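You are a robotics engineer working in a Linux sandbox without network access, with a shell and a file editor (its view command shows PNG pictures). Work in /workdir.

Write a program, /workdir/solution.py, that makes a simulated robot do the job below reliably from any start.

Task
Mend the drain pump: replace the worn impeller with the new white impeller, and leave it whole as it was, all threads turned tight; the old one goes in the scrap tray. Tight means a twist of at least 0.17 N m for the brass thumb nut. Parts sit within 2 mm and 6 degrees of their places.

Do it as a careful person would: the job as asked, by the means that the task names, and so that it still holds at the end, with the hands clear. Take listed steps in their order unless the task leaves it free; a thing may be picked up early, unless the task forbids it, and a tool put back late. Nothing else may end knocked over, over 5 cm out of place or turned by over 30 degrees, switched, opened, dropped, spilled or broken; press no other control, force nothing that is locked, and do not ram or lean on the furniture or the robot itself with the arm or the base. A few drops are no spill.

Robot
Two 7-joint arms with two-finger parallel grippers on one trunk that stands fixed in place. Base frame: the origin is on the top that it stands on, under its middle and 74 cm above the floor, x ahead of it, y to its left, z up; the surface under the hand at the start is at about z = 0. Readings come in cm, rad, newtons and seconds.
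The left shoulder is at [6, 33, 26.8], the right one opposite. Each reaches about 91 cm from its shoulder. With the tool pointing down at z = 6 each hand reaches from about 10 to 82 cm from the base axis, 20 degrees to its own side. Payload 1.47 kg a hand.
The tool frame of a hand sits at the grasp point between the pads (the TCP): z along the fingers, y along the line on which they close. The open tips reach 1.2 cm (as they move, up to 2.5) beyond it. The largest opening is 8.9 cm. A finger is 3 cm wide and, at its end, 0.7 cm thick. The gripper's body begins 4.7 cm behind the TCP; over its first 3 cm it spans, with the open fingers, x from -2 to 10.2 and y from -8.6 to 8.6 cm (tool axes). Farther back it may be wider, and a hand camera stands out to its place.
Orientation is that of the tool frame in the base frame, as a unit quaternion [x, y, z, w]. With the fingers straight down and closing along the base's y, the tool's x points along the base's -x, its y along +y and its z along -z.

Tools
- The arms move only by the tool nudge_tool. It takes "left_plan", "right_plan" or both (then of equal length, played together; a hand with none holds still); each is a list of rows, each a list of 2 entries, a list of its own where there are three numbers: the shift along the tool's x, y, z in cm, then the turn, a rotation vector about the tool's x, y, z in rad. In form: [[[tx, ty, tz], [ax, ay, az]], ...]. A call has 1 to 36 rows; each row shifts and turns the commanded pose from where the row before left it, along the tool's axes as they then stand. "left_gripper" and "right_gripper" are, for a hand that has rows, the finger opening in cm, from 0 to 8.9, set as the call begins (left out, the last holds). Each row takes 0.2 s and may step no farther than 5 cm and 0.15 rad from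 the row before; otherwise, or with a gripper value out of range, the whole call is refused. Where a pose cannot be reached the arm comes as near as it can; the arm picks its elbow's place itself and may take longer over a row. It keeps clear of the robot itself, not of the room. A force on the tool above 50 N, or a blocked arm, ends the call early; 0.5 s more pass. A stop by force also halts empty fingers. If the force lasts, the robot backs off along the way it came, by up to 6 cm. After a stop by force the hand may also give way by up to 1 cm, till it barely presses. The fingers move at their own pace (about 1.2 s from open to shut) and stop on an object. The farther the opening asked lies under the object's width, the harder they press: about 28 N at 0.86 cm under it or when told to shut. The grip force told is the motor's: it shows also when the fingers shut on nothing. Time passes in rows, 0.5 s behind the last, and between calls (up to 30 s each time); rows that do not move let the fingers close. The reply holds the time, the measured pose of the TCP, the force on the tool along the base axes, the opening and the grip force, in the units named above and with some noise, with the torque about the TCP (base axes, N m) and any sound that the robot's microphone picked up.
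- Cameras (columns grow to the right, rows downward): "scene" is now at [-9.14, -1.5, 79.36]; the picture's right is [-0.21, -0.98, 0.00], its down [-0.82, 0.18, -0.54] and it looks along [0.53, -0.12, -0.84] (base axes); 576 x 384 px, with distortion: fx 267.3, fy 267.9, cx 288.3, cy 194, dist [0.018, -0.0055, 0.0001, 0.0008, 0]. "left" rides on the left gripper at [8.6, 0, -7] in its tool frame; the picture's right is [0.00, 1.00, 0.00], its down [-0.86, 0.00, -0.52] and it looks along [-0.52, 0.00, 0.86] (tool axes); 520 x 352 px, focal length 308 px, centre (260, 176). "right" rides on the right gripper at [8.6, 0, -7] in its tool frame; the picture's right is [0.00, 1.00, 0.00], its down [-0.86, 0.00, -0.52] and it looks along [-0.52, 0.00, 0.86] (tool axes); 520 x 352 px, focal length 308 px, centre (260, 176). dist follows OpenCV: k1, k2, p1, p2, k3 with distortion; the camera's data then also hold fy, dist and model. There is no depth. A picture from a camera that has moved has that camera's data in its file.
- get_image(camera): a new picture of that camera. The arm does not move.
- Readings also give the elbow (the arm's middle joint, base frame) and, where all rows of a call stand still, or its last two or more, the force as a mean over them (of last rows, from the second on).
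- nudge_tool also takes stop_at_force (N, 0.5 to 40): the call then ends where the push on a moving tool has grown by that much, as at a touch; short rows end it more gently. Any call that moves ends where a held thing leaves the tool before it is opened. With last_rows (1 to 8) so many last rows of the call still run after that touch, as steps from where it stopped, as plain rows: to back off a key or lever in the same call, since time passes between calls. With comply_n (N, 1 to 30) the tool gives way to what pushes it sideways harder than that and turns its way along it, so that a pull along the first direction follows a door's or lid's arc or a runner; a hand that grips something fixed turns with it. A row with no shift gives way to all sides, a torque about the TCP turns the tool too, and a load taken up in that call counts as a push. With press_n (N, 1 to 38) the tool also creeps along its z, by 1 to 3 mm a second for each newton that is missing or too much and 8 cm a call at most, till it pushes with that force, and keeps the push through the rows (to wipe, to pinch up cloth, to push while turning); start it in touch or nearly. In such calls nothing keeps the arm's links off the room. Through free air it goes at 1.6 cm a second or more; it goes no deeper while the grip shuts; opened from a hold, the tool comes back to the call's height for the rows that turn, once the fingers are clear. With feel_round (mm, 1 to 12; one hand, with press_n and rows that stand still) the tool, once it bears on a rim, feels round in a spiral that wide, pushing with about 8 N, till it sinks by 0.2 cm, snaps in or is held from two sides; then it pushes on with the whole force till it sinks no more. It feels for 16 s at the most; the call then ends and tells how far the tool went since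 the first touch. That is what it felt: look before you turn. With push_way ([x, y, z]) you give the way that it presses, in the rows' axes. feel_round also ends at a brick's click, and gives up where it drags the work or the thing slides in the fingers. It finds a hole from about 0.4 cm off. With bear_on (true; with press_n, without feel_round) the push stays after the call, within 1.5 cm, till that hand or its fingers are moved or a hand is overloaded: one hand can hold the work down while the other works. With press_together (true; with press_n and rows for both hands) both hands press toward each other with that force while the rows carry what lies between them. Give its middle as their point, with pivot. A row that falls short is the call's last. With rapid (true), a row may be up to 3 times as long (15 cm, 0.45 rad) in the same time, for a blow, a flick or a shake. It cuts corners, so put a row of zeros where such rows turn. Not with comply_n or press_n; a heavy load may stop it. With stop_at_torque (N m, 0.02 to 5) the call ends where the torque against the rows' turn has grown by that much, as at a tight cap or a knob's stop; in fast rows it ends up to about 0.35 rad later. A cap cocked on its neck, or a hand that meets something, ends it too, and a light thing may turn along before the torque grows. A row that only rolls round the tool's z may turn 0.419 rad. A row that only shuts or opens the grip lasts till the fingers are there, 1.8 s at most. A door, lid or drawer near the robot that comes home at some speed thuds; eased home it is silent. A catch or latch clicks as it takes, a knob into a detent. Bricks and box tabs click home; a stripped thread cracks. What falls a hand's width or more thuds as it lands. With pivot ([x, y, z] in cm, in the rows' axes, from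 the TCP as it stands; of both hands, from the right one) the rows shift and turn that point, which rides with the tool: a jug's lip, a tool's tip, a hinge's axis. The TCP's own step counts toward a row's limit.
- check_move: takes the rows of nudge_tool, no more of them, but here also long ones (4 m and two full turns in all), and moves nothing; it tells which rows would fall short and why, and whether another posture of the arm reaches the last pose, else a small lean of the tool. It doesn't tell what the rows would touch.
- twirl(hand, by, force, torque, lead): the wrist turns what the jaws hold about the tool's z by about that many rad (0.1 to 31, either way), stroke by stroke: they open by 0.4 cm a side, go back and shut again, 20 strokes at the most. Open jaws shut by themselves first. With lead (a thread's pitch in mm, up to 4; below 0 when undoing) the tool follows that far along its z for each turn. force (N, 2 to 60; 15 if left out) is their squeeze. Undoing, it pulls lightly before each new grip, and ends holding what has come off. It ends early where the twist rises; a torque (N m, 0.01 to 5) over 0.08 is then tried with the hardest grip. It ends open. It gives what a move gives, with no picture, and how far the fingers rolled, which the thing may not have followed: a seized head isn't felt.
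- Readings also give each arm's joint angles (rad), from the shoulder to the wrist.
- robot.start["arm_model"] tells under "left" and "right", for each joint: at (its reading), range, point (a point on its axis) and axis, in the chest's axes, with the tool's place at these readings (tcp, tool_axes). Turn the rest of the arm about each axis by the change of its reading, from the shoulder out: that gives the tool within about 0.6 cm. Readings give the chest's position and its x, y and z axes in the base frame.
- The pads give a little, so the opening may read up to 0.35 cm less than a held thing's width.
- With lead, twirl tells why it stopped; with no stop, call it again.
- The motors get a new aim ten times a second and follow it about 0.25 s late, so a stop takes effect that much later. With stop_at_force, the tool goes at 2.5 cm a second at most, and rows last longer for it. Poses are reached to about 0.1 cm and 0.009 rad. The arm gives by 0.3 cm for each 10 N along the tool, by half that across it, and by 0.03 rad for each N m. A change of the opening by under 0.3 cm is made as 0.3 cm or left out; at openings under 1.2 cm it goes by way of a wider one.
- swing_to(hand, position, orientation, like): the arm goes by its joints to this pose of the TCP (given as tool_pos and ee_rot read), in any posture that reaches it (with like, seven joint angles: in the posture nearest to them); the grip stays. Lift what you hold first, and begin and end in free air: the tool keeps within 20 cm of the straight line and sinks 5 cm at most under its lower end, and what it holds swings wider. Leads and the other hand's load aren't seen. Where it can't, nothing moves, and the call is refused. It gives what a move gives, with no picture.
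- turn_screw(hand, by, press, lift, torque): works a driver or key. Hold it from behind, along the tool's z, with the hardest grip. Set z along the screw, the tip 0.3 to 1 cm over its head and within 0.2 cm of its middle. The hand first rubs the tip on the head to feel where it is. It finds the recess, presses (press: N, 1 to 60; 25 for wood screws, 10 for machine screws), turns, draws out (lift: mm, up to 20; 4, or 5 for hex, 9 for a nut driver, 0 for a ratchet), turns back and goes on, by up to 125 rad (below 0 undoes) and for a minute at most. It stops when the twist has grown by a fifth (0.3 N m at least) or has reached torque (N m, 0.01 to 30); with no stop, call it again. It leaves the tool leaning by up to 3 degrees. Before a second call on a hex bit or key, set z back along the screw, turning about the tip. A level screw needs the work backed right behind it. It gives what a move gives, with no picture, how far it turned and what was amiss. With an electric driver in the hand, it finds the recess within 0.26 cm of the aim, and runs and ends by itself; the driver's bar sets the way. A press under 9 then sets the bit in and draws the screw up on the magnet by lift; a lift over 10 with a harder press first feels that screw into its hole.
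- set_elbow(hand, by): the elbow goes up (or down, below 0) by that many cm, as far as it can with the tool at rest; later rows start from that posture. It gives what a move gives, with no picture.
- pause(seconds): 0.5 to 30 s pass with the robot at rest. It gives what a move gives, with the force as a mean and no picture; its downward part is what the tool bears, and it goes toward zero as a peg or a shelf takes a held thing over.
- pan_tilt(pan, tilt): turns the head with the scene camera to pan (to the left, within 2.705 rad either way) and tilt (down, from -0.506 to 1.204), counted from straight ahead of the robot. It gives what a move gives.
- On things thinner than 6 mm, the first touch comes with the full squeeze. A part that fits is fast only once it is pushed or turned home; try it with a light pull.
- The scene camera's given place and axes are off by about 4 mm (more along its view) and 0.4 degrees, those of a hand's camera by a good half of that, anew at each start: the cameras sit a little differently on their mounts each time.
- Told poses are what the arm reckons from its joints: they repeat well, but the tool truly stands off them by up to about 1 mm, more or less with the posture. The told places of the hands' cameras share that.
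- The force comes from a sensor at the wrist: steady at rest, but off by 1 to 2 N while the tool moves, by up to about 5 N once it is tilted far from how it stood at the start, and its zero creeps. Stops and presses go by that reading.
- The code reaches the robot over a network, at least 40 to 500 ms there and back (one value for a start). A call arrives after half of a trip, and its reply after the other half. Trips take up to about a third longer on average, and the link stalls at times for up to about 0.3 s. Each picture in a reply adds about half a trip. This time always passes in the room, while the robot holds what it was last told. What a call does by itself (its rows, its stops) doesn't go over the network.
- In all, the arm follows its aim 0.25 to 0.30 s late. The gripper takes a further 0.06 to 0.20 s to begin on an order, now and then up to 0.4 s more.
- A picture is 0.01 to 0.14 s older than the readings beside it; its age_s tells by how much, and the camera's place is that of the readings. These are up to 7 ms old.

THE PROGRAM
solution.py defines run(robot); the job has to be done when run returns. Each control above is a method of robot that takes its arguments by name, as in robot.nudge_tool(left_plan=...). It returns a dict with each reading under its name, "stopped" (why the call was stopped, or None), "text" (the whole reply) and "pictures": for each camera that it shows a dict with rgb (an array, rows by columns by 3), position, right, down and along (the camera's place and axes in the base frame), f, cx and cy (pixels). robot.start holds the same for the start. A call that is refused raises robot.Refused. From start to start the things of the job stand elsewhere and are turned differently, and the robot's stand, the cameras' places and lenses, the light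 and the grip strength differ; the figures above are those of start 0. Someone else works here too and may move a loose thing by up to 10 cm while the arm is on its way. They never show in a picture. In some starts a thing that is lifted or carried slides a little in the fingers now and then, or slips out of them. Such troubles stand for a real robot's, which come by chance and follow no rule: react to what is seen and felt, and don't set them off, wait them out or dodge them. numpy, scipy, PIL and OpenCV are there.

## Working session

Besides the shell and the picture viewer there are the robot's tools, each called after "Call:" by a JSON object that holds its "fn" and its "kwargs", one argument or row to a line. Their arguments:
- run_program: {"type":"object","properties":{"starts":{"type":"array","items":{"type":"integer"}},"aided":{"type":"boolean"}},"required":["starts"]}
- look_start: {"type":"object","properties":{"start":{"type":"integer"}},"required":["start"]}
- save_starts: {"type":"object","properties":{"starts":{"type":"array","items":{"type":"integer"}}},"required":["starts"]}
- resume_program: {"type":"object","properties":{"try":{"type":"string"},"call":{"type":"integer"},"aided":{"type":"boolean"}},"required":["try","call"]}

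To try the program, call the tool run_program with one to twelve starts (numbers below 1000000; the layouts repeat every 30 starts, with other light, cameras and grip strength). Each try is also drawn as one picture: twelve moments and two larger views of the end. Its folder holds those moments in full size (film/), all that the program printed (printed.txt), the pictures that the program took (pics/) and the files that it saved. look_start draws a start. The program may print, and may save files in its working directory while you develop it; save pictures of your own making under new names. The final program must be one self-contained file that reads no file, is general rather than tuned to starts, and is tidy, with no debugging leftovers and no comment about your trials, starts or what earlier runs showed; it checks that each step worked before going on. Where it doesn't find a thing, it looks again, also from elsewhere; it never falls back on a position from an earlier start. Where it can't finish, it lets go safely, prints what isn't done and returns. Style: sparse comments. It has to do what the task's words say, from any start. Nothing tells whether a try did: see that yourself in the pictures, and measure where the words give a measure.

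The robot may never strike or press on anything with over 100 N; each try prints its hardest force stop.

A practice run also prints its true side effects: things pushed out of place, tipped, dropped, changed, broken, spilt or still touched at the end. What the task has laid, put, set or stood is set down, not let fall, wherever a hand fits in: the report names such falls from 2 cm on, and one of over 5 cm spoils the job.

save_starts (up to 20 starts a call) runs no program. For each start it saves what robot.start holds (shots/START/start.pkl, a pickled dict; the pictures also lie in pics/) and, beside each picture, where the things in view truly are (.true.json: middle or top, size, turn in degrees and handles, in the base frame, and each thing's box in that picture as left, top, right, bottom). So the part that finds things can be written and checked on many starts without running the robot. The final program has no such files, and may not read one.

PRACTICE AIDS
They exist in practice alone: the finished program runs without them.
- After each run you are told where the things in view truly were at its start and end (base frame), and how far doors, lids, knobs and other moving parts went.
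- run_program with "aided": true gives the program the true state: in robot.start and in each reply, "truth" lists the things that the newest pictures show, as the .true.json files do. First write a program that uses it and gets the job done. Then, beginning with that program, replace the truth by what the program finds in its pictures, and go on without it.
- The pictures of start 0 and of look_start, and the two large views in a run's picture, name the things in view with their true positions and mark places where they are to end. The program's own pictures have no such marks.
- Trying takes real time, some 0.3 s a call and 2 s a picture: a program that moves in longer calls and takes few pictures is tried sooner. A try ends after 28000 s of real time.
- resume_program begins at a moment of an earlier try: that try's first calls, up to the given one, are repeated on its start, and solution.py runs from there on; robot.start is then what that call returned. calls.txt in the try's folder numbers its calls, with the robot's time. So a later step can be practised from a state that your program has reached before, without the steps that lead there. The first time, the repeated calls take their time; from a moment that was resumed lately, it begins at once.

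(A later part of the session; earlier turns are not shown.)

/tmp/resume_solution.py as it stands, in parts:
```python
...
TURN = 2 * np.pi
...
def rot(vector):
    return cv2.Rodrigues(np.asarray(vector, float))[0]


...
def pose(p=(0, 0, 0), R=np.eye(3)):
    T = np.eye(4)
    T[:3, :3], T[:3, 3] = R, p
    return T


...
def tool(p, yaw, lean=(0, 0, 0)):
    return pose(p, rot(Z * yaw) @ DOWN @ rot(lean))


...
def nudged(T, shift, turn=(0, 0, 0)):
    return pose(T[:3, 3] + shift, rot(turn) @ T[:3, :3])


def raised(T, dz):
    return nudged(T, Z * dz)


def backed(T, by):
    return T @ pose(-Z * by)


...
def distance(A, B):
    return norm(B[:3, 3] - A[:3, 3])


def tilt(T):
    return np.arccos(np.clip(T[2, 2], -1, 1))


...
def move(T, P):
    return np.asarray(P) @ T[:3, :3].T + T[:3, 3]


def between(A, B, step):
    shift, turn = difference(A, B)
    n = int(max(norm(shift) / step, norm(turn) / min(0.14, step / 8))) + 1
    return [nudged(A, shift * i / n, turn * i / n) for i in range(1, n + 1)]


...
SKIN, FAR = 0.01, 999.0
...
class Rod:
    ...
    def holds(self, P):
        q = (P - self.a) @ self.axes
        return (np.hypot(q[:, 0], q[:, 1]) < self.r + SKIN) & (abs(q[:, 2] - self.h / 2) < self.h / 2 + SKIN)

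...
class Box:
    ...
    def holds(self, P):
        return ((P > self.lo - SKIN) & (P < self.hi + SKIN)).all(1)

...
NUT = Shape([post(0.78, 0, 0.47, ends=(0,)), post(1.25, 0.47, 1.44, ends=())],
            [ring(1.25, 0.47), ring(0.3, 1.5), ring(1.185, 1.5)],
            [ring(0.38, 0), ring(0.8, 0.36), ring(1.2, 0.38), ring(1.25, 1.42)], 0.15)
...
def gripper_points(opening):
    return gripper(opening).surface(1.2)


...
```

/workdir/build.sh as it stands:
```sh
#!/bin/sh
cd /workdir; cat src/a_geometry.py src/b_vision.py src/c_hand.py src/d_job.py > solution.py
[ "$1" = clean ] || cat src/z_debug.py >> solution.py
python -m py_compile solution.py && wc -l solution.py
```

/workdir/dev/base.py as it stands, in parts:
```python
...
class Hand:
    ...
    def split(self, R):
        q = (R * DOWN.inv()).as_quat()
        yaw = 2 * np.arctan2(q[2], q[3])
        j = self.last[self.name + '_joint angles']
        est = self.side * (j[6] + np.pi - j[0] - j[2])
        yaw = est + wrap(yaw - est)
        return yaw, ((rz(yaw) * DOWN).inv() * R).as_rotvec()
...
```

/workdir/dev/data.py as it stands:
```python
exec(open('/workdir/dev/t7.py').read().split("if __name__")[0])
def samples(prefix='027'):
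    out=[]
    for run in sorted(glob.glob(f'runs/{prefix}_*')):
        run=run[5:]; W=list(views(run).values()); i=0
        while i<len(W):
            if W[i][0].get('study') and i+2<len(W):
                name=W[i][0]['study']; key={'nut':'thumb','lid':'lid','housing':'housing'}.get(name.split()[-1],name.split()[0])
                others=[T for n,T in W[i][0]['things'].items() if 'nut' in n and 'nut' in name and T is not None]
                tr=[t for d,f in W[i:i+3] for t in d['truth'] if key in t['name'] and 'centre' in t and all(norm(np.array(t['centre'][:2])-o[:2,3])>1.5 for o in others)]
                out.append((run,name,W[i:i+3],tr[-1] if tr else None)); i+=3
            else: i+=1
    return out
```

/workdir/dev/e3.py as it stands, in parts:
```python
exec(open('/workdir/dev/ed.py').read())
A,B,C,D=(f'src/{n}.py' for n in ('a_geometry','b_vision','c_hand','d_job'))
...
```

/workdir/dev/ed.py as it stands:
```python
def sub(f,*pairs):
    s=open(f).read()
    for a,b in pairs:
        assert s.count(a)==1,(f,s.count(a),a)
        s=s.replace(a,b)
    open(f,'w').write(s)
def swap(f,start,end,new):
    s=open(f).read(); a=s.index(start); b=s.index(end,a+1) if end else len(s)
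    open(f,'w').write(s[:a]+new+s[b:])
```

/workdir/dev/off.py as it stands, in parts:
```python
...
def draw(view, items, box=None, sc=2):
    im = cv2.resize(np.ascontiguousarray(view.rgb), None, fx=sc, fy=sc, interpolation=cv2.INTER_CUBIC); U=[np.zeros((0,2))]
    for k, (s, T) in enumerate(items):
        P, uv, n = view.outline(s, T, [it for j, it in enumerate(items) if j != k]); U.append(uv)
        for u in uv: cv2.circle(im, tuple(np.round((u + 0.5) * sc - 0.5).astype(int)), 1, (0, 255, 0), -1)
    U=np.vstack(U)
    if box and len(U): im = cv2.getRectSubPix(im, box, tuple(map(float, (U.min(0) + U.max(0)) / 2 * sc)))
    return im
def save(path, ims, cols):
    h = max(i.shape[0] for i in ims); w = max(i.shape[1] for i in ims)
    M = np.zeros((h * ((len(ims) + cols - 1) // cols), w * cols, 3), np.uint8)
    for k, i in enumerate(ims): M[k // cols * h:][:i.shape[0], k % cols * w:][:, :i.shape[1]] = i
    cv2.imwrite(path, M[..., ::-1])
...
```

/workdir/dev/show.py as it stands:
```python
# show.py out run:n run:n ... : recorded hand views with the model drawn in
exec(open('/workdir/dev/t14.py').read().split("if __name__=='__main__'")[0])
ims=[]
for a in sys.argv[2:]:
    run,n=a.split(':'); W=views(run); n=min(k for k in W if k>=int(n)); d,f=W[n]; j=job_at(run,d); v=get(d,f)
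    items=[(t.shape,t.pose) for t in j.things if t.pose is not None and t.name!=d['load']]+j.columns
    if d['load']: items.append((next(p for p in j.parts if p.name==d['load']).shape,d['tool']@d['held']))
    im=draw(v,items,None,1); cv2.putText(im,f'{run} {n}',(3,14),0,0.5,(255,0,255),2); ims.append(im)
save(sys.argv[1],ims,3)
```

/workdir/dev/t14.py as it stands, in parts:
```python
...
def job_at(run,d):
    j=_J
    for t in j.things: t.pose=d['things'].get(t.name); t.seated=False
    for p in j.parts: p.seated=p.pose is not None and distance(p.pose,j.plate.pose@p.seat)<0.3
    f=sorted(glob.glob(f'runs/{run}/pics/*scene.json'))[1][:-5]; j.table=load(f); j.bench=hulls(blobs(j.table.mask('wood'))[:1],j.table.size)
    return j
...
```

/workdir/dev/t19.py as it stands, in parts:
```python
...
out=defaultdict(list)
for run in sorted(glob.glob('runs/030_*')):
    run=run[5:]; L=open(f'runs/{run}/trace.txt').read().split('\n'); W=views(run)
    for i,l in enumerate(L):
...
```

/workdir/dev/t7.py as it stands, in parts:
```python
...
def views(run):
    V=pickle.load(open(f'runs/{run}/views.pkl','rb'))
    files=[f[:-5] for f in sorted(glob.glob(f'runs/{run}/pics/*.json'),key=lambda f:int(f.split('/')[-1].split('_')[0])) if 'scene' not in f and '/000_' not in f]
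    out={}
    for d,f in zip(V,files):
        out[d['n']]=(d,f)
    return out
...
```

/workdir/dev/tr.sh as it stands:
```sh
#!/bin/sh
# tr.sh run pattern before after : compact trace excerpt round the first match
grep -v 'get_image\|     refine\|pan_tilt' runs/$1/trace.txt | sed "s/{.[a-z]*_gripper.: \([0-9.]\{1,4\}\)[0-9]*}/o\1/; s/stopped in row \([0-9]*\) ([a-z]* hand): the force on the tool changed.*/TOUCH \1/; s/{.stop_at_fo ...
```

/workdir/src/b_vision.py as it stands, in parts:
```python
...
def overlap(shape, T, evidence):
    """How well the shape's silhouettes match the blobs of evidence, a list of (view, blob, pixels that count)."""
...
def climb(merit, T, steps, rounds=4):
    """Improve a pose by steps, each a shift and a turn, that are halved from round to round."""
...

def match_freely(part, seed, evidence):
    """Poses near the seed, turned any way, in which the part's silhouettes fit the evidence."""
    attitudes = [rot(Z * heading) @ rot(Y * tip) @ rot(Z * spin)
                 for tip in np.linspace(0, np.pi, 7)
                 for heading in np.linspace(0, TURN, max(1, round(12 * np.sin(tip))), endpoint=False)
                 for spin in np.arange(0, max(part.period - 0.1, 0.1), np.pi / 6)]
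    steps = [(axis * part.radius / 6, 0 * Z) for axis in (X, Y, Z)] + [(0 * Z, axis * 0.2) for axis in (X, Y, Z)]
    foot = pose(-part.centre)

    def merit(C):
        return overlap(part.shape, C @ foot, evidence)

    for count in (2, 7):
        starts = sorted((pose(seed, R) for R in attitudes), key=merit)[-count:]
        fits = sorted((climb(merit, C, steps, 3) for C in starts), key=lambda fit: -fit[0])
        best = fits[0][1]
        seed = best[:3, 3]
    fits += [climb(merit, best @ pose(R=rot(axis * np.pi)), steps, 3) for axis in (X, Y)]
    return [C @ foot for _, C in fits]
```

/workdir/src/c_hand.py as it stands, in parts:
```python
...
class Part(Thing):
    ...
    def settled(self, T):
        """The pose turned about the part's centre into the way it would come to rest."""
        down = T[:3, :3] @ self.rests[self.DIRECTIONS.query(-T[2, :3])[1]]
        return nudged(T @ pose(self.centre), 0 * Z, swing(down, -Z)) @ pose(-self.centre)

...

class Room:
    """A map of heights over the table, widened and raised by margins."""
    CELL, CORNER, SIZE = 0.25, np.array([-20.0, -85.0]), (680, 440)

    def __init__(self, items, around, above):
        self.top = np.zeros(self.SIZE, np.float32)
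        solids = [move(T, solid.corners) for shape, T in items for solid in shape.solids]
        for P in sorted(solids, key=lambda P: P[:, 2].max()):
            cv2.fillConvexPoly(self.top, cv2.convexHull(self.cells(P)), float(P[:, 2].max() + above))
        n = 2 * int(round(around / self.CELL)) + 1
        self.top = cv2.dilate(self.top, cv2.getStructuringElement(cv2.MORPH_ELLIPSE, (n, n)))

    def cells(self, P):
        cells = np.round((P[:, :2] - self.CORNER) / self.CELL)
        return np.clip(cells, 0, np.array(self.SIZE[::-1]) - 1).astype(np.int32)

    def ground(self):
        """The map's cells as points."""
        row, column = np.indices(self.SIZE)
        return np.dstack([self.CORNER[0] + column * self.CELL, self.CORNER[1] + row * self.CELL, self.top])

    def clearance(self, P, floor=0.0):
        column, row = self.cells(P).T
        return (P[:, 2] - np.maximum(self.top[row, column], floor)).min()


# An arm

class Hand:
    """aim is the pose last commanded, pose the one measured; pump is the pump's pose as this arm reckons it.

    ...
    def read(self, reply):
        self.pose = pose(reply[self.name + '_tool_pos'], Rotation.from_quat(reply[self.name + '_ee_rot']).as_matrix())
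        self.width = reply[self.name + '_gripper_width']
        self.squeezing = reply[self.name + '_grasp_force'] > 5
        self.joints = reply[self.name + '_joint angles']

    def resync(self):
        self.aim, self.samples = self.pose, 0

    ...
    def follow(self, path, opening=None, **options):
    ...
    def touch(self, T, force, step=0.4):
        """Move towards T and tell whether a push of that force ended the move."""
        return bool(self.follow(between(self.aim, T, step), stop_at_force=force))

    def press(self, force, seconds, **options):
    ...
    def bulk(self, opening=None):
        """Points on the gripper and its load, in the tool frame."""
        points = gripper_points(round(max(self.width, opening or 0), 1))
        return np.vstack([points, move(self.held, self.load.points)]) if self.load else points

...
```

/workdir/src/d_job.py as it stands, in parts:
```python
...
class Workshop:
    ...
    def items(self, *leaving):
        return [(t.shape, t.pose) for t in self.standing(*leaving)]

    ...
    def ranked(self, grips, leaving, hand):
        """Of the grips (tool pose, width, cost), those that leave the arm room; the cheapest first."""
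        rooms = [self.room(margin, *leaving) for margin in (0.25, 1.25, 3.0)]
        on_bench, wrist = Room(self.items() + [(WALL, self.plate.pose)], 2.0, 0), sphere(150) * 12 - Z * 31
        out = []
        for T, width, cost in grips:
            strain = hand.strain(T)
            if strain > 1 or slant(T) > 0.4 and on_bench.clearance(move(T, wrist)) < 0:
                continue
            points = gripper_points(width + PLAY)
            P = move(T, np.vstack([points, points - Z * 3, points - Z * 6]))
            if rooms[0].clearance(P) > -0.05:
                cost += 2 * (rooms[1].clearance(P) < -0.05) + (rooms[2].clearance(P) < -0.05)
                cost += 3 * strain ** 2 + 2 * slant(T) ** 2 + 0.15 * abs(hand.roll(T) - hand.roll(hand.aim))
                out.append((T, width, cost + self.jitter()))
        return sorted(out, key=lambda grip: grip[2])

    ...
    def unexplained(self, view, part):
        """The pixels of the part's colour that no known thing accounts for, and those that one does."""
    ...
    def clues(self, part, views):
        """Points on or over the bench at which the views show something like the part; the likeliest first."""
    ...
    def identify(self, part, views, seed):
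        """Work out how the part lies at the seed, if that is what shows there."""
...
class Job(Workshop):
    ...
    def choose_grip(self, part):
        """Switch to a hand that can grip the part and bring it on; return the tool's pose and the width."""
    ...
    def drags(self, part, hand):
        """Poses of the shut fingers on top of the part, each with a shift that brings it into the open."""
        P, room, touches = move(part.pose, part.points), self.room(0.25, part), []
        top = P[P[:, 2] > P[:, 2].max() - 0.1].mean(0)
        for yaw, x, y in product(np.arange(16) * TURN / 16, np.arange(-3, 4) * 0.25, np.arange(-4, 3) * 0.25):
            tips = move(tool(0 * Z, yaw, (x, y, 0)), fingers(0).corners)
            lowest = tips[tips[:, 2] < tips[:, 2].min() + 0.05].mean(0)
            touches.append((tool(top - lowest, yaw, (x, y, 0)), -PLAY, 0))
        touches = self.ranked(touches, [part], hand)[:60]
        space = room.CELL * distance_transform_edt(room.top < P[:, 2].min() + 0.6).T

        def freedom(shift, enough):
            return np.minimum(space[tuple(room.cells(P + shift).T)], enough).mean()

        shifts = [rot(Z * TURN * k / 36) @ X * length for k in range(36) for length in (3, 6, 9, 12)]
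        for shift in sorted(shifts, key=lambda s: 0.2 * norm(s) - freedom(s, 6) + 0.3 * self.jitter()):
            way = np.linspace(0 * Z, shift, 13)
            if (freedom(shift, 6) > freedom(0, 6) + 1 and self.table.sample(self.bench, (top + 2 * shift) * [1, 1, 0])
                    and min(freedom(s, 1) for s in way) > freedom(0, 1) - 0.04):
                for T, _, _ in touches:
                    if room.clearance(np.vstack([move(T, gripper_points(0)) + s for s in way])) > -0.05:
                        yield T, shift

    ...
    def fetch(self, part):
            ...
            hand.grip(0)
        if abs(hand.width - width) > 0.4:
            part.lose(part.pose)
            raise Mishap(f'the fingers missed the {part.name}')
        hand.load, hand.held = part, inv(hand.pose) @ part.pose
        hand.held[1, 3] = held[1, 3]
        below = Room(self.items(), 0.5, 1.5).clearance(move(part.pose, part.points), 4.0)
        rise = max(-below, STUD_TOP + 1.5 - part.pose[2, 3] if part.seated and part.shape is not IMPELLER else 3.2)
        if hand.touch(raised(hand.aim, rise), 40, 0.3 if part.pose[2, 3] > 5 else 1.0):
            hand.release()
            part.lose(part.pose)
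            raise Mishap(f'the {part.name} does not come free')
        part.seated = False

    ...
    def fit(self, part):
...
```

```bash
cd /workdir; grep -n 'identify white impeller False' -B12 runs/042_start73/trace.txt | grep 'get_image' | head -4 | cut -c1-40; W=200 dev/tr.sh 042_start82 'PRACTICE DROP housing' 0 36 1 | grep -v '^#.*o7.0.*g0.[0-9] j[^ ]* $' | cut -c1-200;  grep -n '#43[67]' runs/042_start70/trace.txt | cut -c1-200; grep '#37[78]' runs/042_start82/trace.txt | cut -c1-200; python dev/show.py v/x.png 042_start73:316 042_start73:319 042_start73:321 042_start73:323 042_start68:69 042_start68:71
```

```text
357-#186 get_image {'camera': 'right'}
360-#188 get_image {'camera': 'right'}
362-#190 get_image {'camera': 'right'}
364-#192 get_image {'camera': 'right'}
!! PRACTICE DROP housing
#238 r n1 o5.4 t755 p[36.09,8.44,19.13] y-0.00 l[0.0,0.0] F[-0.7,0.2,-0.6] w5.4 g0.0 j[0.6,0.2,0.4,1.9,-0.1,1.0,-2.1] heard: thud
#239 r n1 o0.0 t757 p[36.09,8.44,19.12] y-0.00 l[0.0,0.0] F[-0.7,0.2,-0.4] w0.0 g20.4 j[0.6,0.2,0.4,1.9,-0.1,1.0,-2.1] 
!! fit: the housing was dropped for practice [([37.7,9.4,2.6],-70.0,0,[0.0,5.2])]
Trying again: the housing was dropped for practice.
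#240 r n1 o1.2 t758 p[36.09,8.44,19.11] y-0.00 l[0.0,0.0] F[-0.8,0.0,-0.5] w1.18 g0.0 j[0.6,0.2,0.4,1.9,-0.1,1.0,-2.1] 
#241 r n7 f15 t761 p[36.06,8.43,25.14] y-0.00 l[0.0,0.0] F[-0.7,-0.1,-0.8] w1.18 g0.1 j[0.6,0.1,0.4,1.8,-0.1,1.2,-2.2] 
== find housing t761
   clues housing [[39.0,9.5,1.8],[6.0,3.0,1.8]] [([37.7,9.4,2.6],-70.0,0,[0.0,5.2])] cpu 0.1
   clues housing [[39.5,9.0,1.8],[36.5,16.5,1.8]] [([37.7,9.4,2.6],-70.0,0,[0.0,5.2])] cpu 0.1
   identify housing False None False [([37.7,9.4,2.6],-70.0,0,[0.0,5.2])] cpu 2.9
   identify housing False None False [([37.7,9.4,2.6],-70.0,0,[0.0,5.2])] cpu 2.5
#258 set_e r n0 {'by': 20} t793 p[39.04,9.51,13.84] y0.31 l[-0.0,-0.0] F[-0.9,0.0,-1.1] w7.03 g0.0 j[0.5,0.4,0.5,1.9,-0.2,0.9,-2.4] right hand out of reach,approached as far as the arm can: row 1
#263 set_e r n0 {'by': 20} t804 p[14.91,3.03,13.93] y-0.78 l[0.0,0.01] F[-0.7,0.5,-0.6] w7.03 g0.1 j[0.5,-0.3,0.9,2.5,0.3,0.8,-1.3] right hand out of reach,approached as far as the arm can: row 1
#266 set_e r n0 {'by': 20} t808 p[12.05,3.01,13.83] y4.09 l[-0.0,-0.0] F[-0.7,0.0,-0.8] w7.03 g0.0 j[1.0,-0.2,0.4,2.5,0.1,0.8,0.4] right hand out of reach,approached as far as the arm can: row 1
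   clues housing [[36.5,10.5,1.8],[5.0,4.5,1.8],[4.0,-5.5,1.8]] [([37.7,9.4,2.6],-70.0,0,[0.0,5.2])] cpu 0.1
   identify housing False None False [([37.7,9.4,2.6],-70.0,0,[0.0,5.2])] cpu 2.7
#269 r n29  t821 p[22.18,-64.11,37.92] y4.08 l[0.0,0.01] F[-0.6,0.4,-0.7] w7.03 g0.0 j[0.5,-1.0,-0.8,1.9,-0.7,1.9,-1.3] 
   clues housing [[39.0,9.5,1.8],[23.5,7.0,3.2],[23.0,-1.0,1.8]] [([37.7,9.4,2.6],-70.0,0,[0.0,5.2])] cpu 0.0
#272 set_e r n0 {'by': 20} t825 p[22.27,-64.04,37.81] y4.09 l[0.0,0.01] F[-0.9,0.2,-0.6] w7.03 g0.0 j[-1.0,-0.4,-0.1,2.0,-0.0,1.5,-2.0] right hand out of reach,approached as far as the arm can: row 1
   clues housing [[37.5,11.0,1.8],[6.5,2.0,1.8]] [([37.7,9.4,2.6],-70.0,0,[0.0,5.2])] cpu 0.1
790:#436 nudge r n7 {'stop_at_force': 15} t1262 p[20.69, 13.64, 5.77] y0.05 l[0.66, 0.95] F[0.0, 0.2, -0.3] w3.64 g0.0 j[1.0, 1.5, 0.3, 0.4, 0.3, 2.3, -1.9] right hand out of reach, approached as far 
792:#437 nudge r n23 {'right_gripper': 7.0} t1268 p[11.48, 5.61, 22.63] y0.74 l[0.0, 0.0] F[0.2, 0.6, -1.5] w7.03 g0.1 j[1.1, -0.3, 0.3, 2.3, 0.1, 1.1, -2.5] 
#377 nudge r n6 {'stop_at_force': 15} t1021 p[65.1, -72.76, 14.6] y1.86 l[0.0, -0.0] F[-0.6, 0.5, -0.9] w7.03 g0.1 j[-0.6, 1.2, 0.1, 0.3, -0.1, 1.6, 0.7] right hand out of reach, approached as far as 
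#378 nudge r n28 {'right_gripper': 7.0} t1028 p[35.7, 8.5, 19.82] y2.13 l[-0.01, 0.0] F[-0.7, 0.4, -1.4] w7.03 g0.1 j[0.3, 0.2, 0.7, 1.9, -0.2, 1.1, 2.1] 
```

View /workdir/v/x.png

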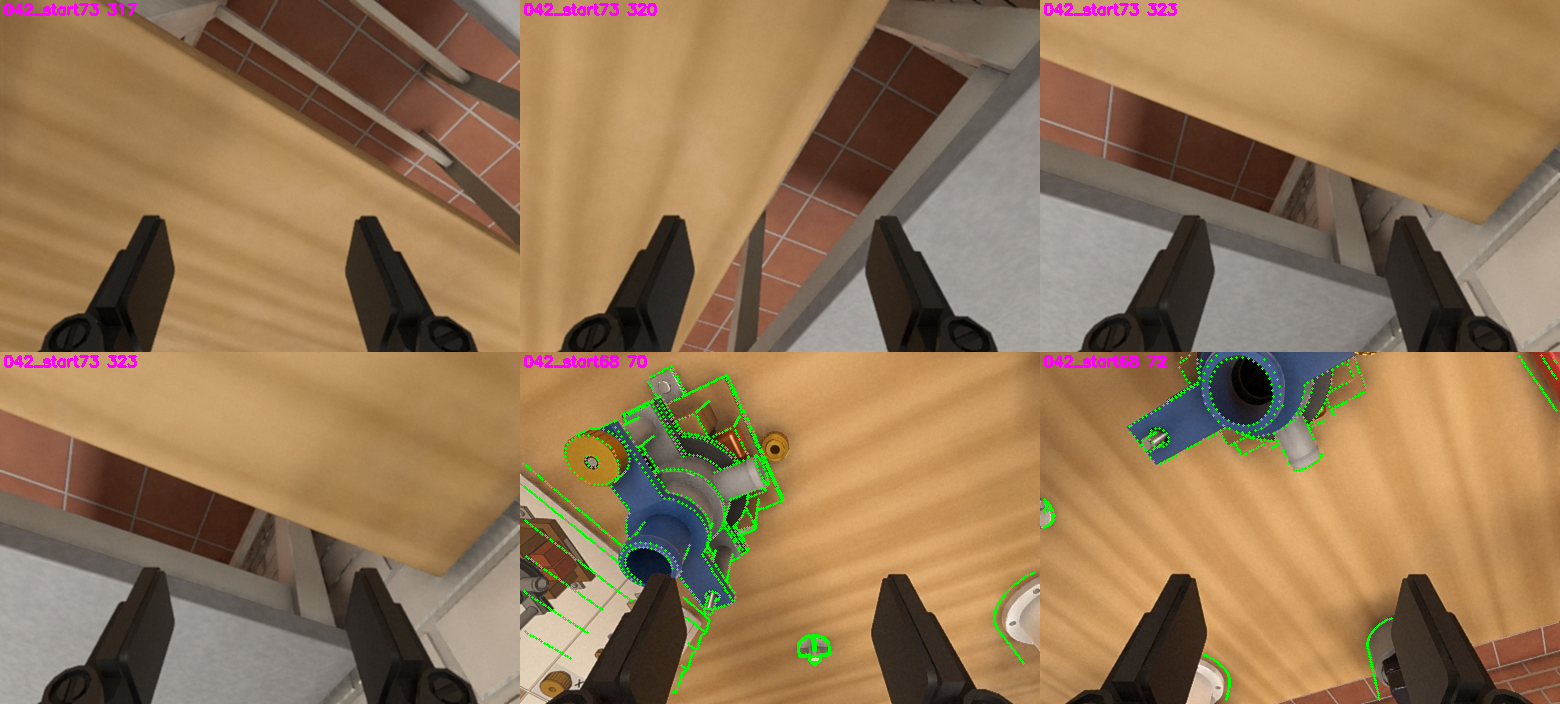

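```bash
cd /workdir; grep -n 'identify housing False' -B10 runs/042_start82/trace.txt | grep 'get_image' | head -4 | cut -c1-40; cat > dev/t21.py <<'EOF'
# t21.py run:lastcall:part ... : identify on the four views that end at that call
exec(open('/workdir/dev/t14.py').read().split("if __name__=='__main__'")[0])
ims=[]
_ov=overlap
for a in sys.argv[1:]:
    run,n,name=a.split(':'); W=views(run); ks=[k for k in W if k<=int(n)][-4:]; j=job_at(run,W[ks[0]][0]); part=next(p for p in j.parts if name in p.name); V=[get(*W[k]) for k in ks]
    C=j.clues(part,V); LOG.clear(); ok=any(j.identify(part,V,c) for c in C[:2])
    print(a,ok,np.round(C,1).tolist(),[(round(s,2),round(np.degrees(tilt(T)))) for T,s in sorted(LOG,key=lambda x:-x[1])[:5]], ok and np.round(move(part.pose,Z*part.shape.height/2),1))
    T=part.pose if ok else max(LOG,key=lambda x:x[1])[0]
    for v in V:
        blob,doubt=j.unexplained(v,part); im=draw(v,[(part.shape,T)]+j.items(part,j.leaflet,j.motor),None,1); im[blob]=im[blob]*0.6+np.array([100,0,100]); im[doubt]=im[doubt]*0.6+np.array([0,0,100]); ims.append(im)
save('v/x.png',ims,4)
EOF
python dev/t21.py 042_start73:192:white 042_start82:257:housing
```

```text
467-#251 get_image {'camera': 'right'}
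469-#253 get_image {'camera': 'right'}
471-#255 get_image {'camera': 'right'}
473-#257 get_image {'camera': 'right'}
042_start73:192:white True [[26.5, -3.5, 0.8]] [(np.float64(0.6), 33), (np.float64(0.34), 168), (np.float64(0.33), 180), (np.float64(0.33), 180), (np.float64(0.33), 168)] [26.4 -3.5  2.1]
042_start82:257:housing False [[39.5, 9.0, 1.8], [36.5, 16.5, 1.8]] [(np.float64(0.38), 0), (np.float64(0.38), 0), (np.float64(0.38), 0), (np.float64(0.38), 0), (np.float64(0.37), 0)] False
```

View /workdir/v/x.png

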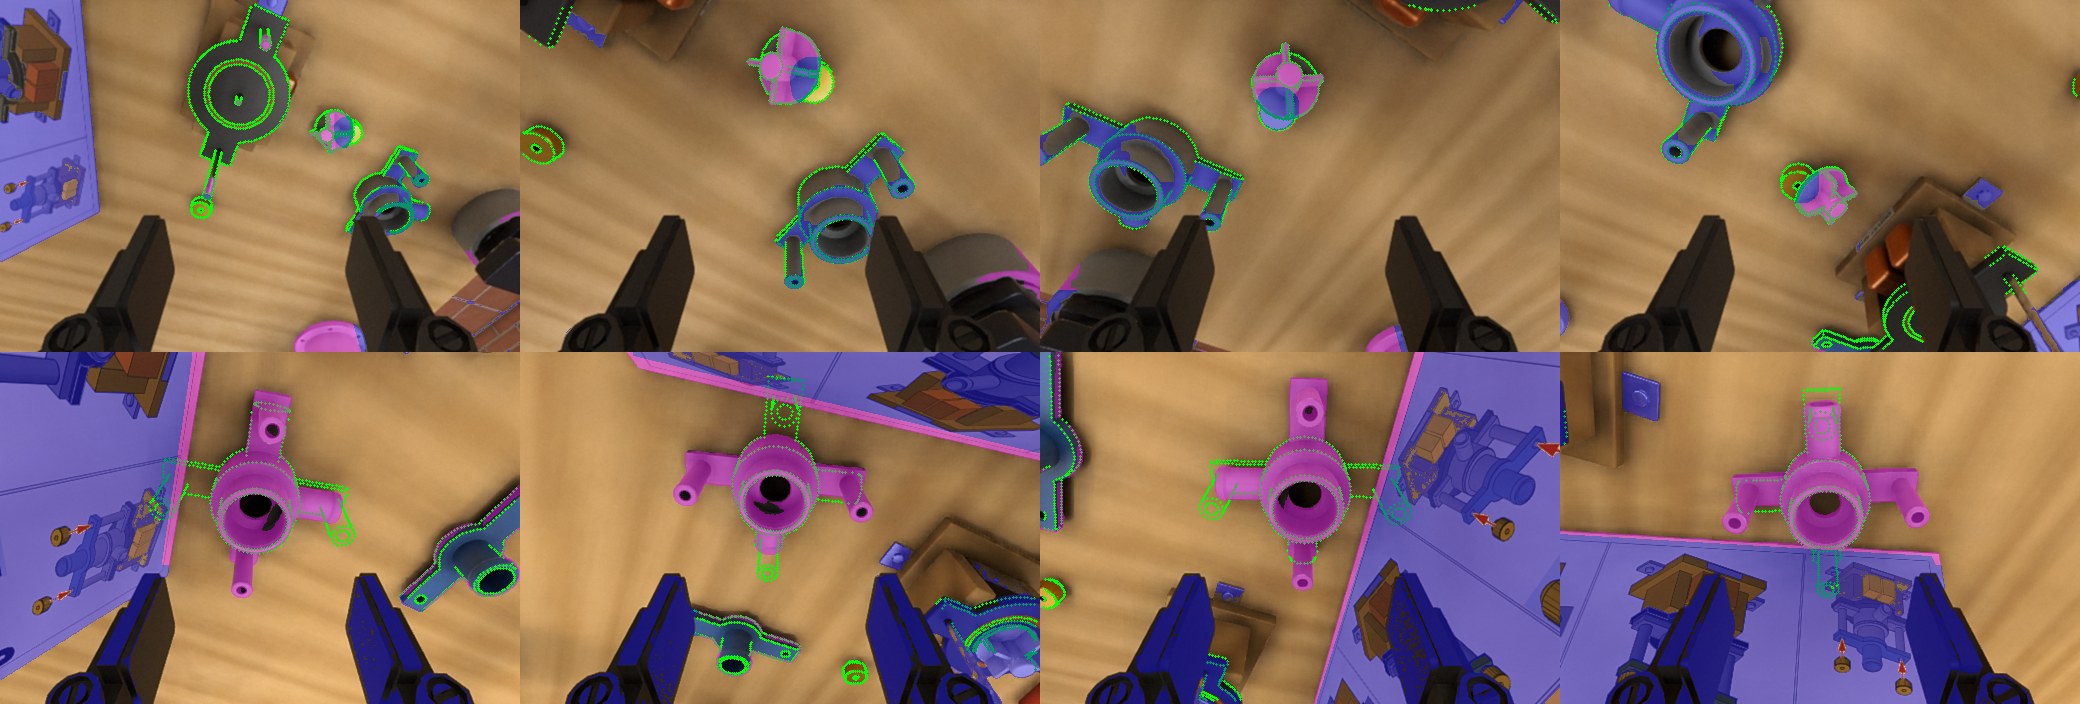

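```bash
cd /workdir; nproc; cat > dev/t22.py <<'EOF'
# benchmark of identify on the recorded four-view looks at dropped parts
exec(open('/workdir/dev/t14.py').read().split("if __name__=='__main__'")[0])
import multiprocessing as mp, ast
def cases():
    out=[]
    for run in sorted(glob.glob('runs/030_*')+glob.glob('runs/042_*')+glob.glob('runs/04[3-9]_*')+glob.glob('runs/05*')):
        run=run[5:]
        try: L=open(f'runs/{run}/trace.txt').read().split('\n')
        except OSError: continue
        got=[]; seen=set()
        for l in L:
            if 'get_image' in l: got.append(int(l.split()[0][1:]))
            if l.startswith('   identify'):
                name=re.match(r'   identify (.*?) (True|False)',l)[1]; tr=ast.literal_eval(l[l.index('[('):l.rindex(' cpu')]) if '[(' in l else []
                key=(name,str(tr))
                if tr and (got[-1],name) not in seen and got[-1]>40 and sum(k==key for k in seen)+sum(c[4]==key for c in out if c[0]==run)<3:
                    seen.add((got[-1],name)); out.append((run,got[-4:],name,tr,key))
    return out
def one(c):
    run,ks,name,tr,_=c; W=views(run)
    if any(k not in W for k in ks): return None
    j=job_at(run,W[ks[0]][0]); part=next(p for p in j.parts if p.name==name); V=[get(*W[k]) for k in ks]
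    others=[p.pose for p in j.parts if p.shape is NUT and p is not part and p.pose is not None and part.shape is NUT]
    tr=[t for t in tr if all(norm(np.array(t[0][:2])-o[:2,3])>1.5 for o in others)]
    mid=np.mean([v.tool[:2,3] for v in V],0)
    if not tr or norm(mid-tr[0][0][:2])>10: return None
    t=time.time(); C=[s for s in j.clues(part,V) if norm(s[:2]-tr[0][0][:2])<9]; ok=any(j.identify(part,V,s) for s in C[:2])
    if not ok: return run[4:],ks[-1],name,'MISS',len(C),tr[0][:3],time.time()-t
    P=part.shape.corners; c=move(part.pose,(P.min(0)+P.max(0))/2); good=norm(c-tr[0][0])<0.5 and abs(np.degrees(tilt(part.pose))-tr[0][2])<12
    return run[4:],ks[-1],name,'ok' if good else 'WRONG',np.round(c,1).tolist(),round(np.degrees(tilt(part.pose))),tr[0][:3],time.time()-t
if __name__=='__main__':
    with mp.Pool(int(os.environ.get('NP',4))) as p: R_=[r for r in p.map(one,[c for c in cases() if re.search(sys.argv[1],c[0]+' '+c[2])],1) if r]
    for r in R_:
        if r[3]!='ok': print(*r[:-1])
    print(Counter(r[3] for r in R_),'mean s',np.mean([r[-1] for r in R_]))
EOF
sed -i '1a import os; os.environ["OMP_NUM_THREADS"]=os.environ["OPENBLAS_NUM_THREADS"]="1"' dev/t22.py; time timeout 570 python dev/t22.py .
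```

```text
2
start67 173 housing WRONG [47.5, -0.4, 2.6] 0 ([45.5, -2.6, 2.6], -41.0, 0)
start73 194 white impeller MISS 1 ([26.4, -3.5, 2.1], 36.0, 33)
start73 345 white impeller MISS 1 ([26.4, -3.5, 2.1], 36.0, 33)
start77 224 housing MISS 2 ([37.5, 2.0, 8.0], 164.0, 24)
start82 257 housing MISS 2 ([37.7, 9.4, 2.6], -70.0, 0)
Counter({'ok': 107, 'MISS': 4, 'WRONG': 1}) mean s 4.537425462688718
real	2m14.268s
user	4m24.212s
sys	0m0.852s
```

```bash
cd /workdir; cat > /tmp/e.py <<'EOF'
exec(open('dev/ed.py').read())
swap('src/b_vision.py','def match_freely','',"""def match_freely(part, seed, evidence):
    \"\"\"Poses near the seed, turned any way, in which the part's silhouettes fit the evidence.\"\"\"
    attitudes = [[rot(Z * heading) @ rot(Y * tip) @ rot(Z * spin)
                  for heading in np.linspace(0, TURN, max(1, round(12 * np.sin(tip))), endpoint=False)
                  for spin in np.arange(0, max(part.period - 0.1, 0.1), np.pi / 6)] for tip in np.linspace(0, np.pi, 7)]
    steps = [(axis * part.radius / 6, 0 * Z) for axis in (X, Y, Z)] + [(0 * Z, axis * 0.2) for axis in (X, Y, Z)]
    foot, fits = pose(-part.centre), []

    def merit(C):
        return overlap(part.shape, C @ foot, evidence)

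    for count in (1, 2):
        starts = [C for group in attitudes for C in sorted((pose(seed, R) for R in group), key=merit)[-count:]]
        fits = sorted(fits[:2] + [climb(merit, C, steps, 3) for C in starts], key=lambda fit: -fit[0])
        best = fits[0][1]
        seed = best[:3, 3]
    turns = [X * np.pi, Y * np.pi] + [Z * spin for spin in np.arange(np.pi / 2, part.period - 0.1, np.pi / 2)]
    return [C @ foot for _, C in fits[:12] + [climb(merit, best @ pose(R=rot(turn)), steps, 3) for turn in turns]]

""")
EOF
python /tmp/e.py; ./build.sh; time NP=2 timeout 570 python dev/t22.py .
```

```text
1671 solution.py
Counter({'ok': 112}) mean s 3.7939280569553375
real	3m37.645s
user	7m10.343s
sys	0m0.832s
```

```bash
cd /workdir; cat > dev/t23.py <<'EOF'
# coverage: for resting poses all round the pump, is there a grip or a drag?
exec(open('/workdir/dev/t14.py').read().split("if __name__=='__main__'")[0])
run,n,name,tip=sys.argv[1].split(':'); W=views(run); d,f=W[min(k for k in W if k>=int(n))]; j=job_at(run,d); part=next(p for p in j.parts if name in p.name)
for h in j.hands: h.pump=j.plate.pose; h.load=None; h.aim=h.pose=tool((22,64*h.side,38),2.2*h.side); h.width=7
j.hand=j.hands[0]; j.stand_aside=lambda h:None; j.missing=lambda:False; part.seated=False; part.pose=None
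rng=np.random.default_rng(0); c=j.plate.pose[:3,3]; step=float(sys.argv[2]); items=j.items()+j.columns
def drag(part):
    j.dragged=any(next(j.drags(part,h),None) for h in j.hands)
j.drag=drag; cnt=Counter()
for x in np.arange(12,-10,-step):
    s=''
    for y in np.arange(9.5,-10,-step):
        T=part.settled(pose(0*Z,rot(Z*rng.uniform(0,TURN))@rot(Y*np.radians(float(tip)))@rot(Z*rng.uniform(0,TURN))))
        T=nudged(T,c+[x,y,0]-move(T,part.centre)); T=raised(T,-move(T,part.shape.corners)[:,2].min()); P=move(T,part.points)
        if any(sh.holds(move(inv(S),P)) for sh,S in items): s+='# '; continue
        part.pose=T
        try: j.choose_grip(part); k='.'
        except Mishap: k='d' if j.dragged else 'X'
        s+=k+' '; cnt[k]+=1
    print(f'{x:5.1f}',s,flush=True)
print(cnt)
EOF
export OMP_NUM_THREADS=1 OPENBLAS_NUM_THREADS=1; (timeout 550 python dev/t23.py 042_start68:70:first:180 1.55 > /tmp/a.txt 2>&1 &); timeout 550 python dev/t23.py 027_start19:45:first:90 1.55 > /tmp/b.txt 2>&1; sleep 5; paste /tmp/a.txt /tmp/b.txt
```

```text
 12.0 # # X X d d d . . . . . . 	 12.0 # # # # # # # # # # # # # 
 10.4 . d . d . d d d . . . . . 	 10.4 # # # # # # # # d d d . . 
  8.9 . . d d d d d d . . . . . 	  8.9 # # X # X X X X d d . d . 
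  7.3 . d d d d d d d d . . . . 	  7.3 d d d X X X d d d d d . . 
  5.8 . . # # # # # # # # # . . 	  5.8 . d d # # # # # # # # . . 
  4.2 . d # # # # # # # # # d . 	  4.2 . d # # # # # # # # # . . 
  2.7 . d # # # # # # # # # d . 	  2.7 . d # # # # # # # # # d . 
  1.1 . # # # # # # # # # # # # 	  1.1 d # # # # # # # # # # # # 
 -0.4 . # # # # # # # # # # # # 	 -0.4 . # # # # # # # # # # # . 
 -2.0 . # # # # # # # # # # # # 	 -2.0 . # # # # # # # # # # # . 
 -3.5 . d # # # # # # # # # d . 	 -3.5 . d # # # # # # # # # d d 
 -5.1 . . # # # # # # # # # . . 	 -5.1 . . # # # # # # # # # . d 
 -6.6 . . . . d X X X d d . . . 	 -6.6 . . . . d X X X d d . . . 
 -8.2 . . . . . . . . . . . . . 	 -8.2 . . . . . . . . . . . . . 
	 -9.7 . . . . . . . . . . . . . 
	Counter({'.': 55, 'd': 27, 'X': 11})
```

```bash
cd /workdir; cat > /tmp/e.py <<'EOF'
exec(open('dev/ed.py').read())
swap('src/c_hand.py','class Room:','    def cells(self','''class Room:
    """Maps of how high and how low the things over the table reach, with margins around and above them."""
    CELL, CORNER, SIZE = 0.25, np.array([-20.0, -85.0]), (680, 440)

    def __init__(self, items, around, above):
        solids = [move(T, solid.corners) for shape, T in items for solid in shape.solids]
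        disc = cv2.getStructuringElement(cv2.MORPH_ELLIPSE, (2 * int(round(around / self.CELL)) + 1,) * 2)

        def farthest(way, empty):
            heights = np.full(self.SIZE, empty, np.float32)
            for P in sorted(solids, key=lambda P: (way * P[:, 2]).max()):
                cv2.fillConvexPoly(heights, cv2.convexHull(self.cells(P)), float((way * P[:, 2]).max() + above))
            return way * cv2.dilate(heights, disc)

        self.top, self.bottom = farthest(1, 0), farthest(-1, -FAR)

''')
sub('src/c_hand.py',("""np.maximum(self.top[row, column], floor)).min()
""","""np.maximum(self.top[row, column], floor)).min()

    def admits(self, P):
        \"\"\"Whether all the points lie in free air, which may be under an overhang.\"\"\"
        (column, row), z = self.cells(P).T, P[:, 2]
        return ((z > self.top[row, column] - 0.05) | (z > 0) & (z < self.bottom[row, column])).all()
"""),
("""        return bool(self.follow(between(self.aim, T, step), stop_at_force=force))
""","""        stopped = self.follow(between(self.aim, T, step), stop_at_force=force)
        if distance(self.aim, self.pose) > 1.0:
            self.resync()
        return bool(stopped)
"""))
sub('src/d_job.py',
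("""            if rooms[0].clearance(P) > -0.05:
                cost += 2 * (rooms[1].clearance(P) < -0.05) + (rooms[2].clearance(P) < -0.05)
""","""            if rooms[0].admits(P) and rooms[0].clearance(P[-len(points):]) > -0.05:
                cost += 2 * (rooms[1].clearance(P) < -0.05) + (rooms[2].clearance(P) < -0.05)
"""),
("room.clearance(np.vstack([move(T, gripper_points(0)) + s for s in way])) > -0.05:","room.admits(np.vstack([move(T, gripper_points(0)) + s for s in way])):"),
("np.arange(-3, 4) * 0.25, np.arange(-4, 3) * 0.25","np.arange(-4, 5) * 0.25, np.arange(-4, 4) * 0.25"),
("""        if hand.touch(raised(hand.aim, rise), 40, 0.3 if part.pose[2, 3] > 5 else 1.0):
""","""        low = part.pose[2, 3] < 5
        overhung = low and Room(self.items(), 0.25, 0).clearance(move(hand.aim, hand.bulk())) < -4
        if hand.touch(backed(hand.aim, 6.0) if overhung else raised(hand.aim, rise), 40, 1.0 if low else 0.3):
"""))
EOF
python /tmp/e.py; ./build.sh; export OMP_NUM_THREADS=1 OPENBLAS_NUM_THREADS=1; sed -i 's/for x in np.arange(12,-10,-step)/for x in eval(sys.argv[3])/' dev/t23.py; (timeout 550 python dev/t23.py 042_start68:70:first:180 1.2 '[12,-6.3,-7]' > /tmp/a.txt 2>&1 &); timeout 550 python dev/t23.py 027_start19:45:first:90 1.2 '[8.9,7.3,-6.4]' > /tmp/b.txt 2>&1; sleep 5; paste /tmp/a.txt /tmp/b.txt
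```

```text
1685 solution.py
 12.0 # # # X d d d d d . . . . . . . . 	  8.9 # # # X X X X X X X d d d d . . . 
 -6.3 . . . . d d d X X X d d d . . . . 	  7.3 d d d d X X X X d d d d d . d . . 
 -7.0 . . . . . d d d d d . . . . . . . 	 -6.4 . . . . d d d d d X X d . d . . . 
Counter({'.': 28, 'd': 16, 'X': 4})	Counter({'d': 21, '.': 14, 'X': 13})
```

```bash
cd /workdir; for f in runs/02[2-8]_*/trace.txt runs/030*/trace.txt runs/042*/trace.txt; do python - "$f" <<'EOF'
import sys,re
L=open(sys.argv[1]).read().split('\n')
for i,l in enumerate(L):
    if l.startswith('!!') and 'slipped out' in l:
        k=i-1
        while not re.match(r'#\d+ \w+ [lr] ',L[k]): k-=1
        p=re.search(r'n(\d+).* p(\[[^\]]*\])',L[k]); name=re.search(r'the (.*) slipped',l)[1]
        row=re.search(r'in row (\d+)',L[k])
        nxt=next((x for x in L[i:] if x.startswith('   identify') and 'True' in x),'')
        print(sys.argv[1][5:16],l[3:8],name[:10],'rows',p[1],row and row[1],p[2],'->',re.sub(r'.*True (\[.*?\]) yaw \S+ (tilt \S+).*',r'\1 \2',nxt)[:50])
EOF
done
```

```text
025_start2/ set_d housing rows 3 3 [18.03, 7.88, 7.05] -> 
026_start12 park: first thum rows 15 15 [29.99, -18.16, 10.04] -> 
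026_start13 fit:  white impe rows 12 10 [36.47, -4.3, 18.22] -> 
026_start2/ set_d second thu rows 3 3 [36.11, -23.96, 4.0] -> 
026_start4/ park: lid rows 11 8 [43.0, 10.9, 14.7] -> 
026_start4/ fetch lid rows 5 5 [41.22, 11.27, 8.43] -> 
026_start8/ fit:  second thu rows 10 5 [28.73, 4.89, 18.57] -> 
028_start37 fetch first thum rows 6 6 [31.83, 0.46, 18.3] -> [31.79, 0.45, 13.45] tilt 0.0
028_start55 park: housing rows 13 10 [42.47, 28.3, 16.01] -> [32.53, 32.84, 2.89] tilt 90.2
028_start59 park: first thum rows 16 16 [31.97, -14.03, 9.81] -> [34.43, -11.57, 1.44] tilt 180.0
030_start33 fit:  white impe rows 13 5 [33.05, 21.04, 14.27] -> [32.02, 24.39, 0.0] tilt 0.0
030_start46 park: first thum rows 36 11 [32.52, 8.65, 19.8] -> [5.83, -1.1, 0.0] tilt 0.0
042_start64 fetch second thu rows 5 5 [22.09, -16.79, 7.13] -> [20.69, -21.01, 1.44] tilt 180.0
042_start67 set_d first thum rows 10 1 [19.98, 3.97, 4.0] -> [20.02, 3.91, 0.0] tilt 0.0
042_start67 fit:  first thum rows 8 4 [22.2, 0.24, 15.7] -> [20.18, 0.78, 1.25] tilt 90.5
042_start67 fit:  first thum rows 10 5 [24.23, 8.57, 14.89] -> [20.5, 12.23, 0.0] tilt 0.0
042_start70 set_d housing rows 16 3 [20.01, -8.43, 7.72] -> [20.23, -9.53, 0.0] tilt 0.0
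042_start79 park: first thum rows 14 8 [25.85, 1.72, 14.6] -> [14.3, 12.61, 0.0] tilt 0.0
```

```bash
cd /workdir; grep 'clues first\|identify first\|check_move\|== drag' runs/042_start62/trace.txt | cut -c1-170 | awk 'NR<=24'; grep -c check_move runs/042_start62/trace.txt
```

```text
   clues first thumb nut [] [([3.0, -4.7, 1.2], 13.0, 90, [-0.6, 3.0]), ([31.8, -15.4, 13.5], -90.0, 0, [12.8, 14.3])] cpu 0.1
   clues first thumb nut [[32.0, -75.0, 0.7], [28.5, -75.0, 0.7], [4.0, -5.0, 0.7], [26.0, -75.0, 0.7]] [([3.0, -4.7, 1.2], 13.0, 90, [-0.6, 3.0]), ([31.8, -15.4, 13.5], 
   clues first thumb nut [] [([3.0, -4.7, 1.2], 13.0, 90, [-0.6, 3.0]), ([31.8, -15.4, 13.5], -90.0, 0, [12.8, 14.3])] cpu 0.1
   clues first thumb nut [] [([3.0, -4.7, 1.2], 13.0, 90, [-0.6, 3.0]), ([31.8, -15.4, 13.5], -90.0, 0, [12.8, 14.3])] cpu 0.1
   clues first thumb nut [[4.0, -5.0, 0.7]] [([3.0, -4.7, 1.2], 13.0, 90, [-0.6, 3.0]), ([31.8, -15.4, 13.5], -90.0, 0, [12.8, 14.3])] cpu 0.1
   identify first thumb nut False None False [([3.0, -4.7, 1.2], 13.0, 90, [-0.6, 3.0]), ([31.8, -15.4, 13.5], -90.0, 0, [12.8, 14.3])] cpu 1.6
   clues first thumb nut [[4.0, -5.0, 0.7]] [([3.0, -4.7, 1.2], 13.0, 90, [-0.6, 3.0]), ([31.8, -15.4, 13.5], -90.0, 0, [12.8, 14.3])] cpu 0.1
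   clues first thumb nut [[3.5, -5.5, 0.7]] [([3.0, -4.7, 1.2], 13.0, 90, [-0.6, 3.0]), ([31.8, -15.4, 13.5], -90.0, 0, [12.8, 14.3])] cpu 0.1
   clues first thumb nut [] [([3.0, -4.7, 1.2], 13.0, 90, [-0.6, 3.0]), ([31.8, -15.4, 13.5], -90.0, 0, [12.8, 14.3])] cpu 0.1
   clues first thumb nut [] [([3.0, -4.7, 1.2], 13.0, 90, [-0.6, 3.0]), ([31.8, -15.4, 13.5], -90.0, 0, [12.8, 14.3])] cpu 0.1
   clues first thumb nut [] [([3.0, -4.7, 1.2], 13.0, 90, [-0.6, 3.0]), ([31.8, -15.4, 13.5], -90.0, 0, [12.8, 14.3])] cpu 0.1
   clues first thumb nut [[32.5, -75.0, 0.7], [27.5, -75.0, 0.7], [4.0, -5.0, 0.7]] [([3.0, -4.7, 1.2], 13.0, 90, [-0.6, 3.0]), ([31.8, -15.4, 13.5], -90.0, 0, [12.8, 14.
   clues first thumb nut [[4.0, -5.0, 0.7]] [([3.0, -4.7, 1.2], 13.0, 90, [-0.6, 3.0]), ([31.8, -15.4, 13.5], -90.0, 0, [12.8, 14.3])] cpu 0.1
   clues first thumb nut [[3.5, -5.5, 0.7]] [([3.0, -4.7, 1.2], 13.0, 90, [-0.6, 3.0]), ([31.8, -15.4, 13.5], -90.0, 0, [12.8, 14.3])] cpu 0.1
   identify first thumb nut True [3.19, -5.44, 1.23] yaw 78.7 tilt 89.3 False [([3.0, -4.7, 1.2], 13.0, 90, [-0.6, 3.0]), ([31.8, -15.4, 13.5], -90.0, 0, [12.8, 14.3])] c
== drag first thumb nut t530
   clues first thumb nut [[4.0, -5.0, 0.7]] [([3.0, -4.7, 1.2], 13.0, 90, [-0.6, 3.0]), ([31.8, -15.4, 13.5], -90.0, 0, [12.8, 14.3])] cpu 0.1
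   clues first thumb nut [[3.5, -5.5, 0.7]] [([3.0, -4.7, 1.2], 13.0, 90, [-0.6, 3.0]), ([31.8, -15.4, 13.5], -90.0, 0, [12.8, 14.3])] cpu 0.1
   identify first thumb nut False None False [([3.0, -4.7, 1.2], 13.0, 90, [-0.6, 3.0]), ([31.8, -15.4, 13.5], -90.0, 0, [12.8, 14.3])] cpu 1.6
   clues first thumb nut [[4.0, -5.0, 0.7], [28.5, -75.0, 0.7], [32.0, -75.0, 0.7], [26.0, -75.0, 0.7]] [([3.0, -4.7, 1.2], 13.0, 90, [-0.6, 3.0]), ([31.8, -15.4, 13.5], 
   clues first thumb nut [] [([3.0, -4.7, 1.2], 13.0, 90, [-0.6, 3.0]), ([31.8, -15.4, 13.5], -90.0, 0, [12.8, 14.3])] cpu 0.1
   clues first thumb nut [] [([3.0, -4.7, 1.2], 13.0, 90, [-0.6, 3.0]), ([31.8, -15.4, 13.5], -90.0, 0, [12.8, 14.3])] cpu 0.1
   clues first thumb nut [[4.0, -5.0, 0.7]] [([3.0, -4.7, 1.2], 13.0, 90, [-0.6, 3.0]), ([31.8, -15.4, 13.5], -90.0, 0, [12.8, 14.3])] cpu 0.1
   clues first thumb nut [[2.5, -6.0, 0.7]] [([3.0, -4.7, 1.2], 13.0, 90, [-0.6, 3.0]), ([31.8, -15.4, 13.5], -90.0, 0, [12.8, 14.3])] cpu 0.1
0
```

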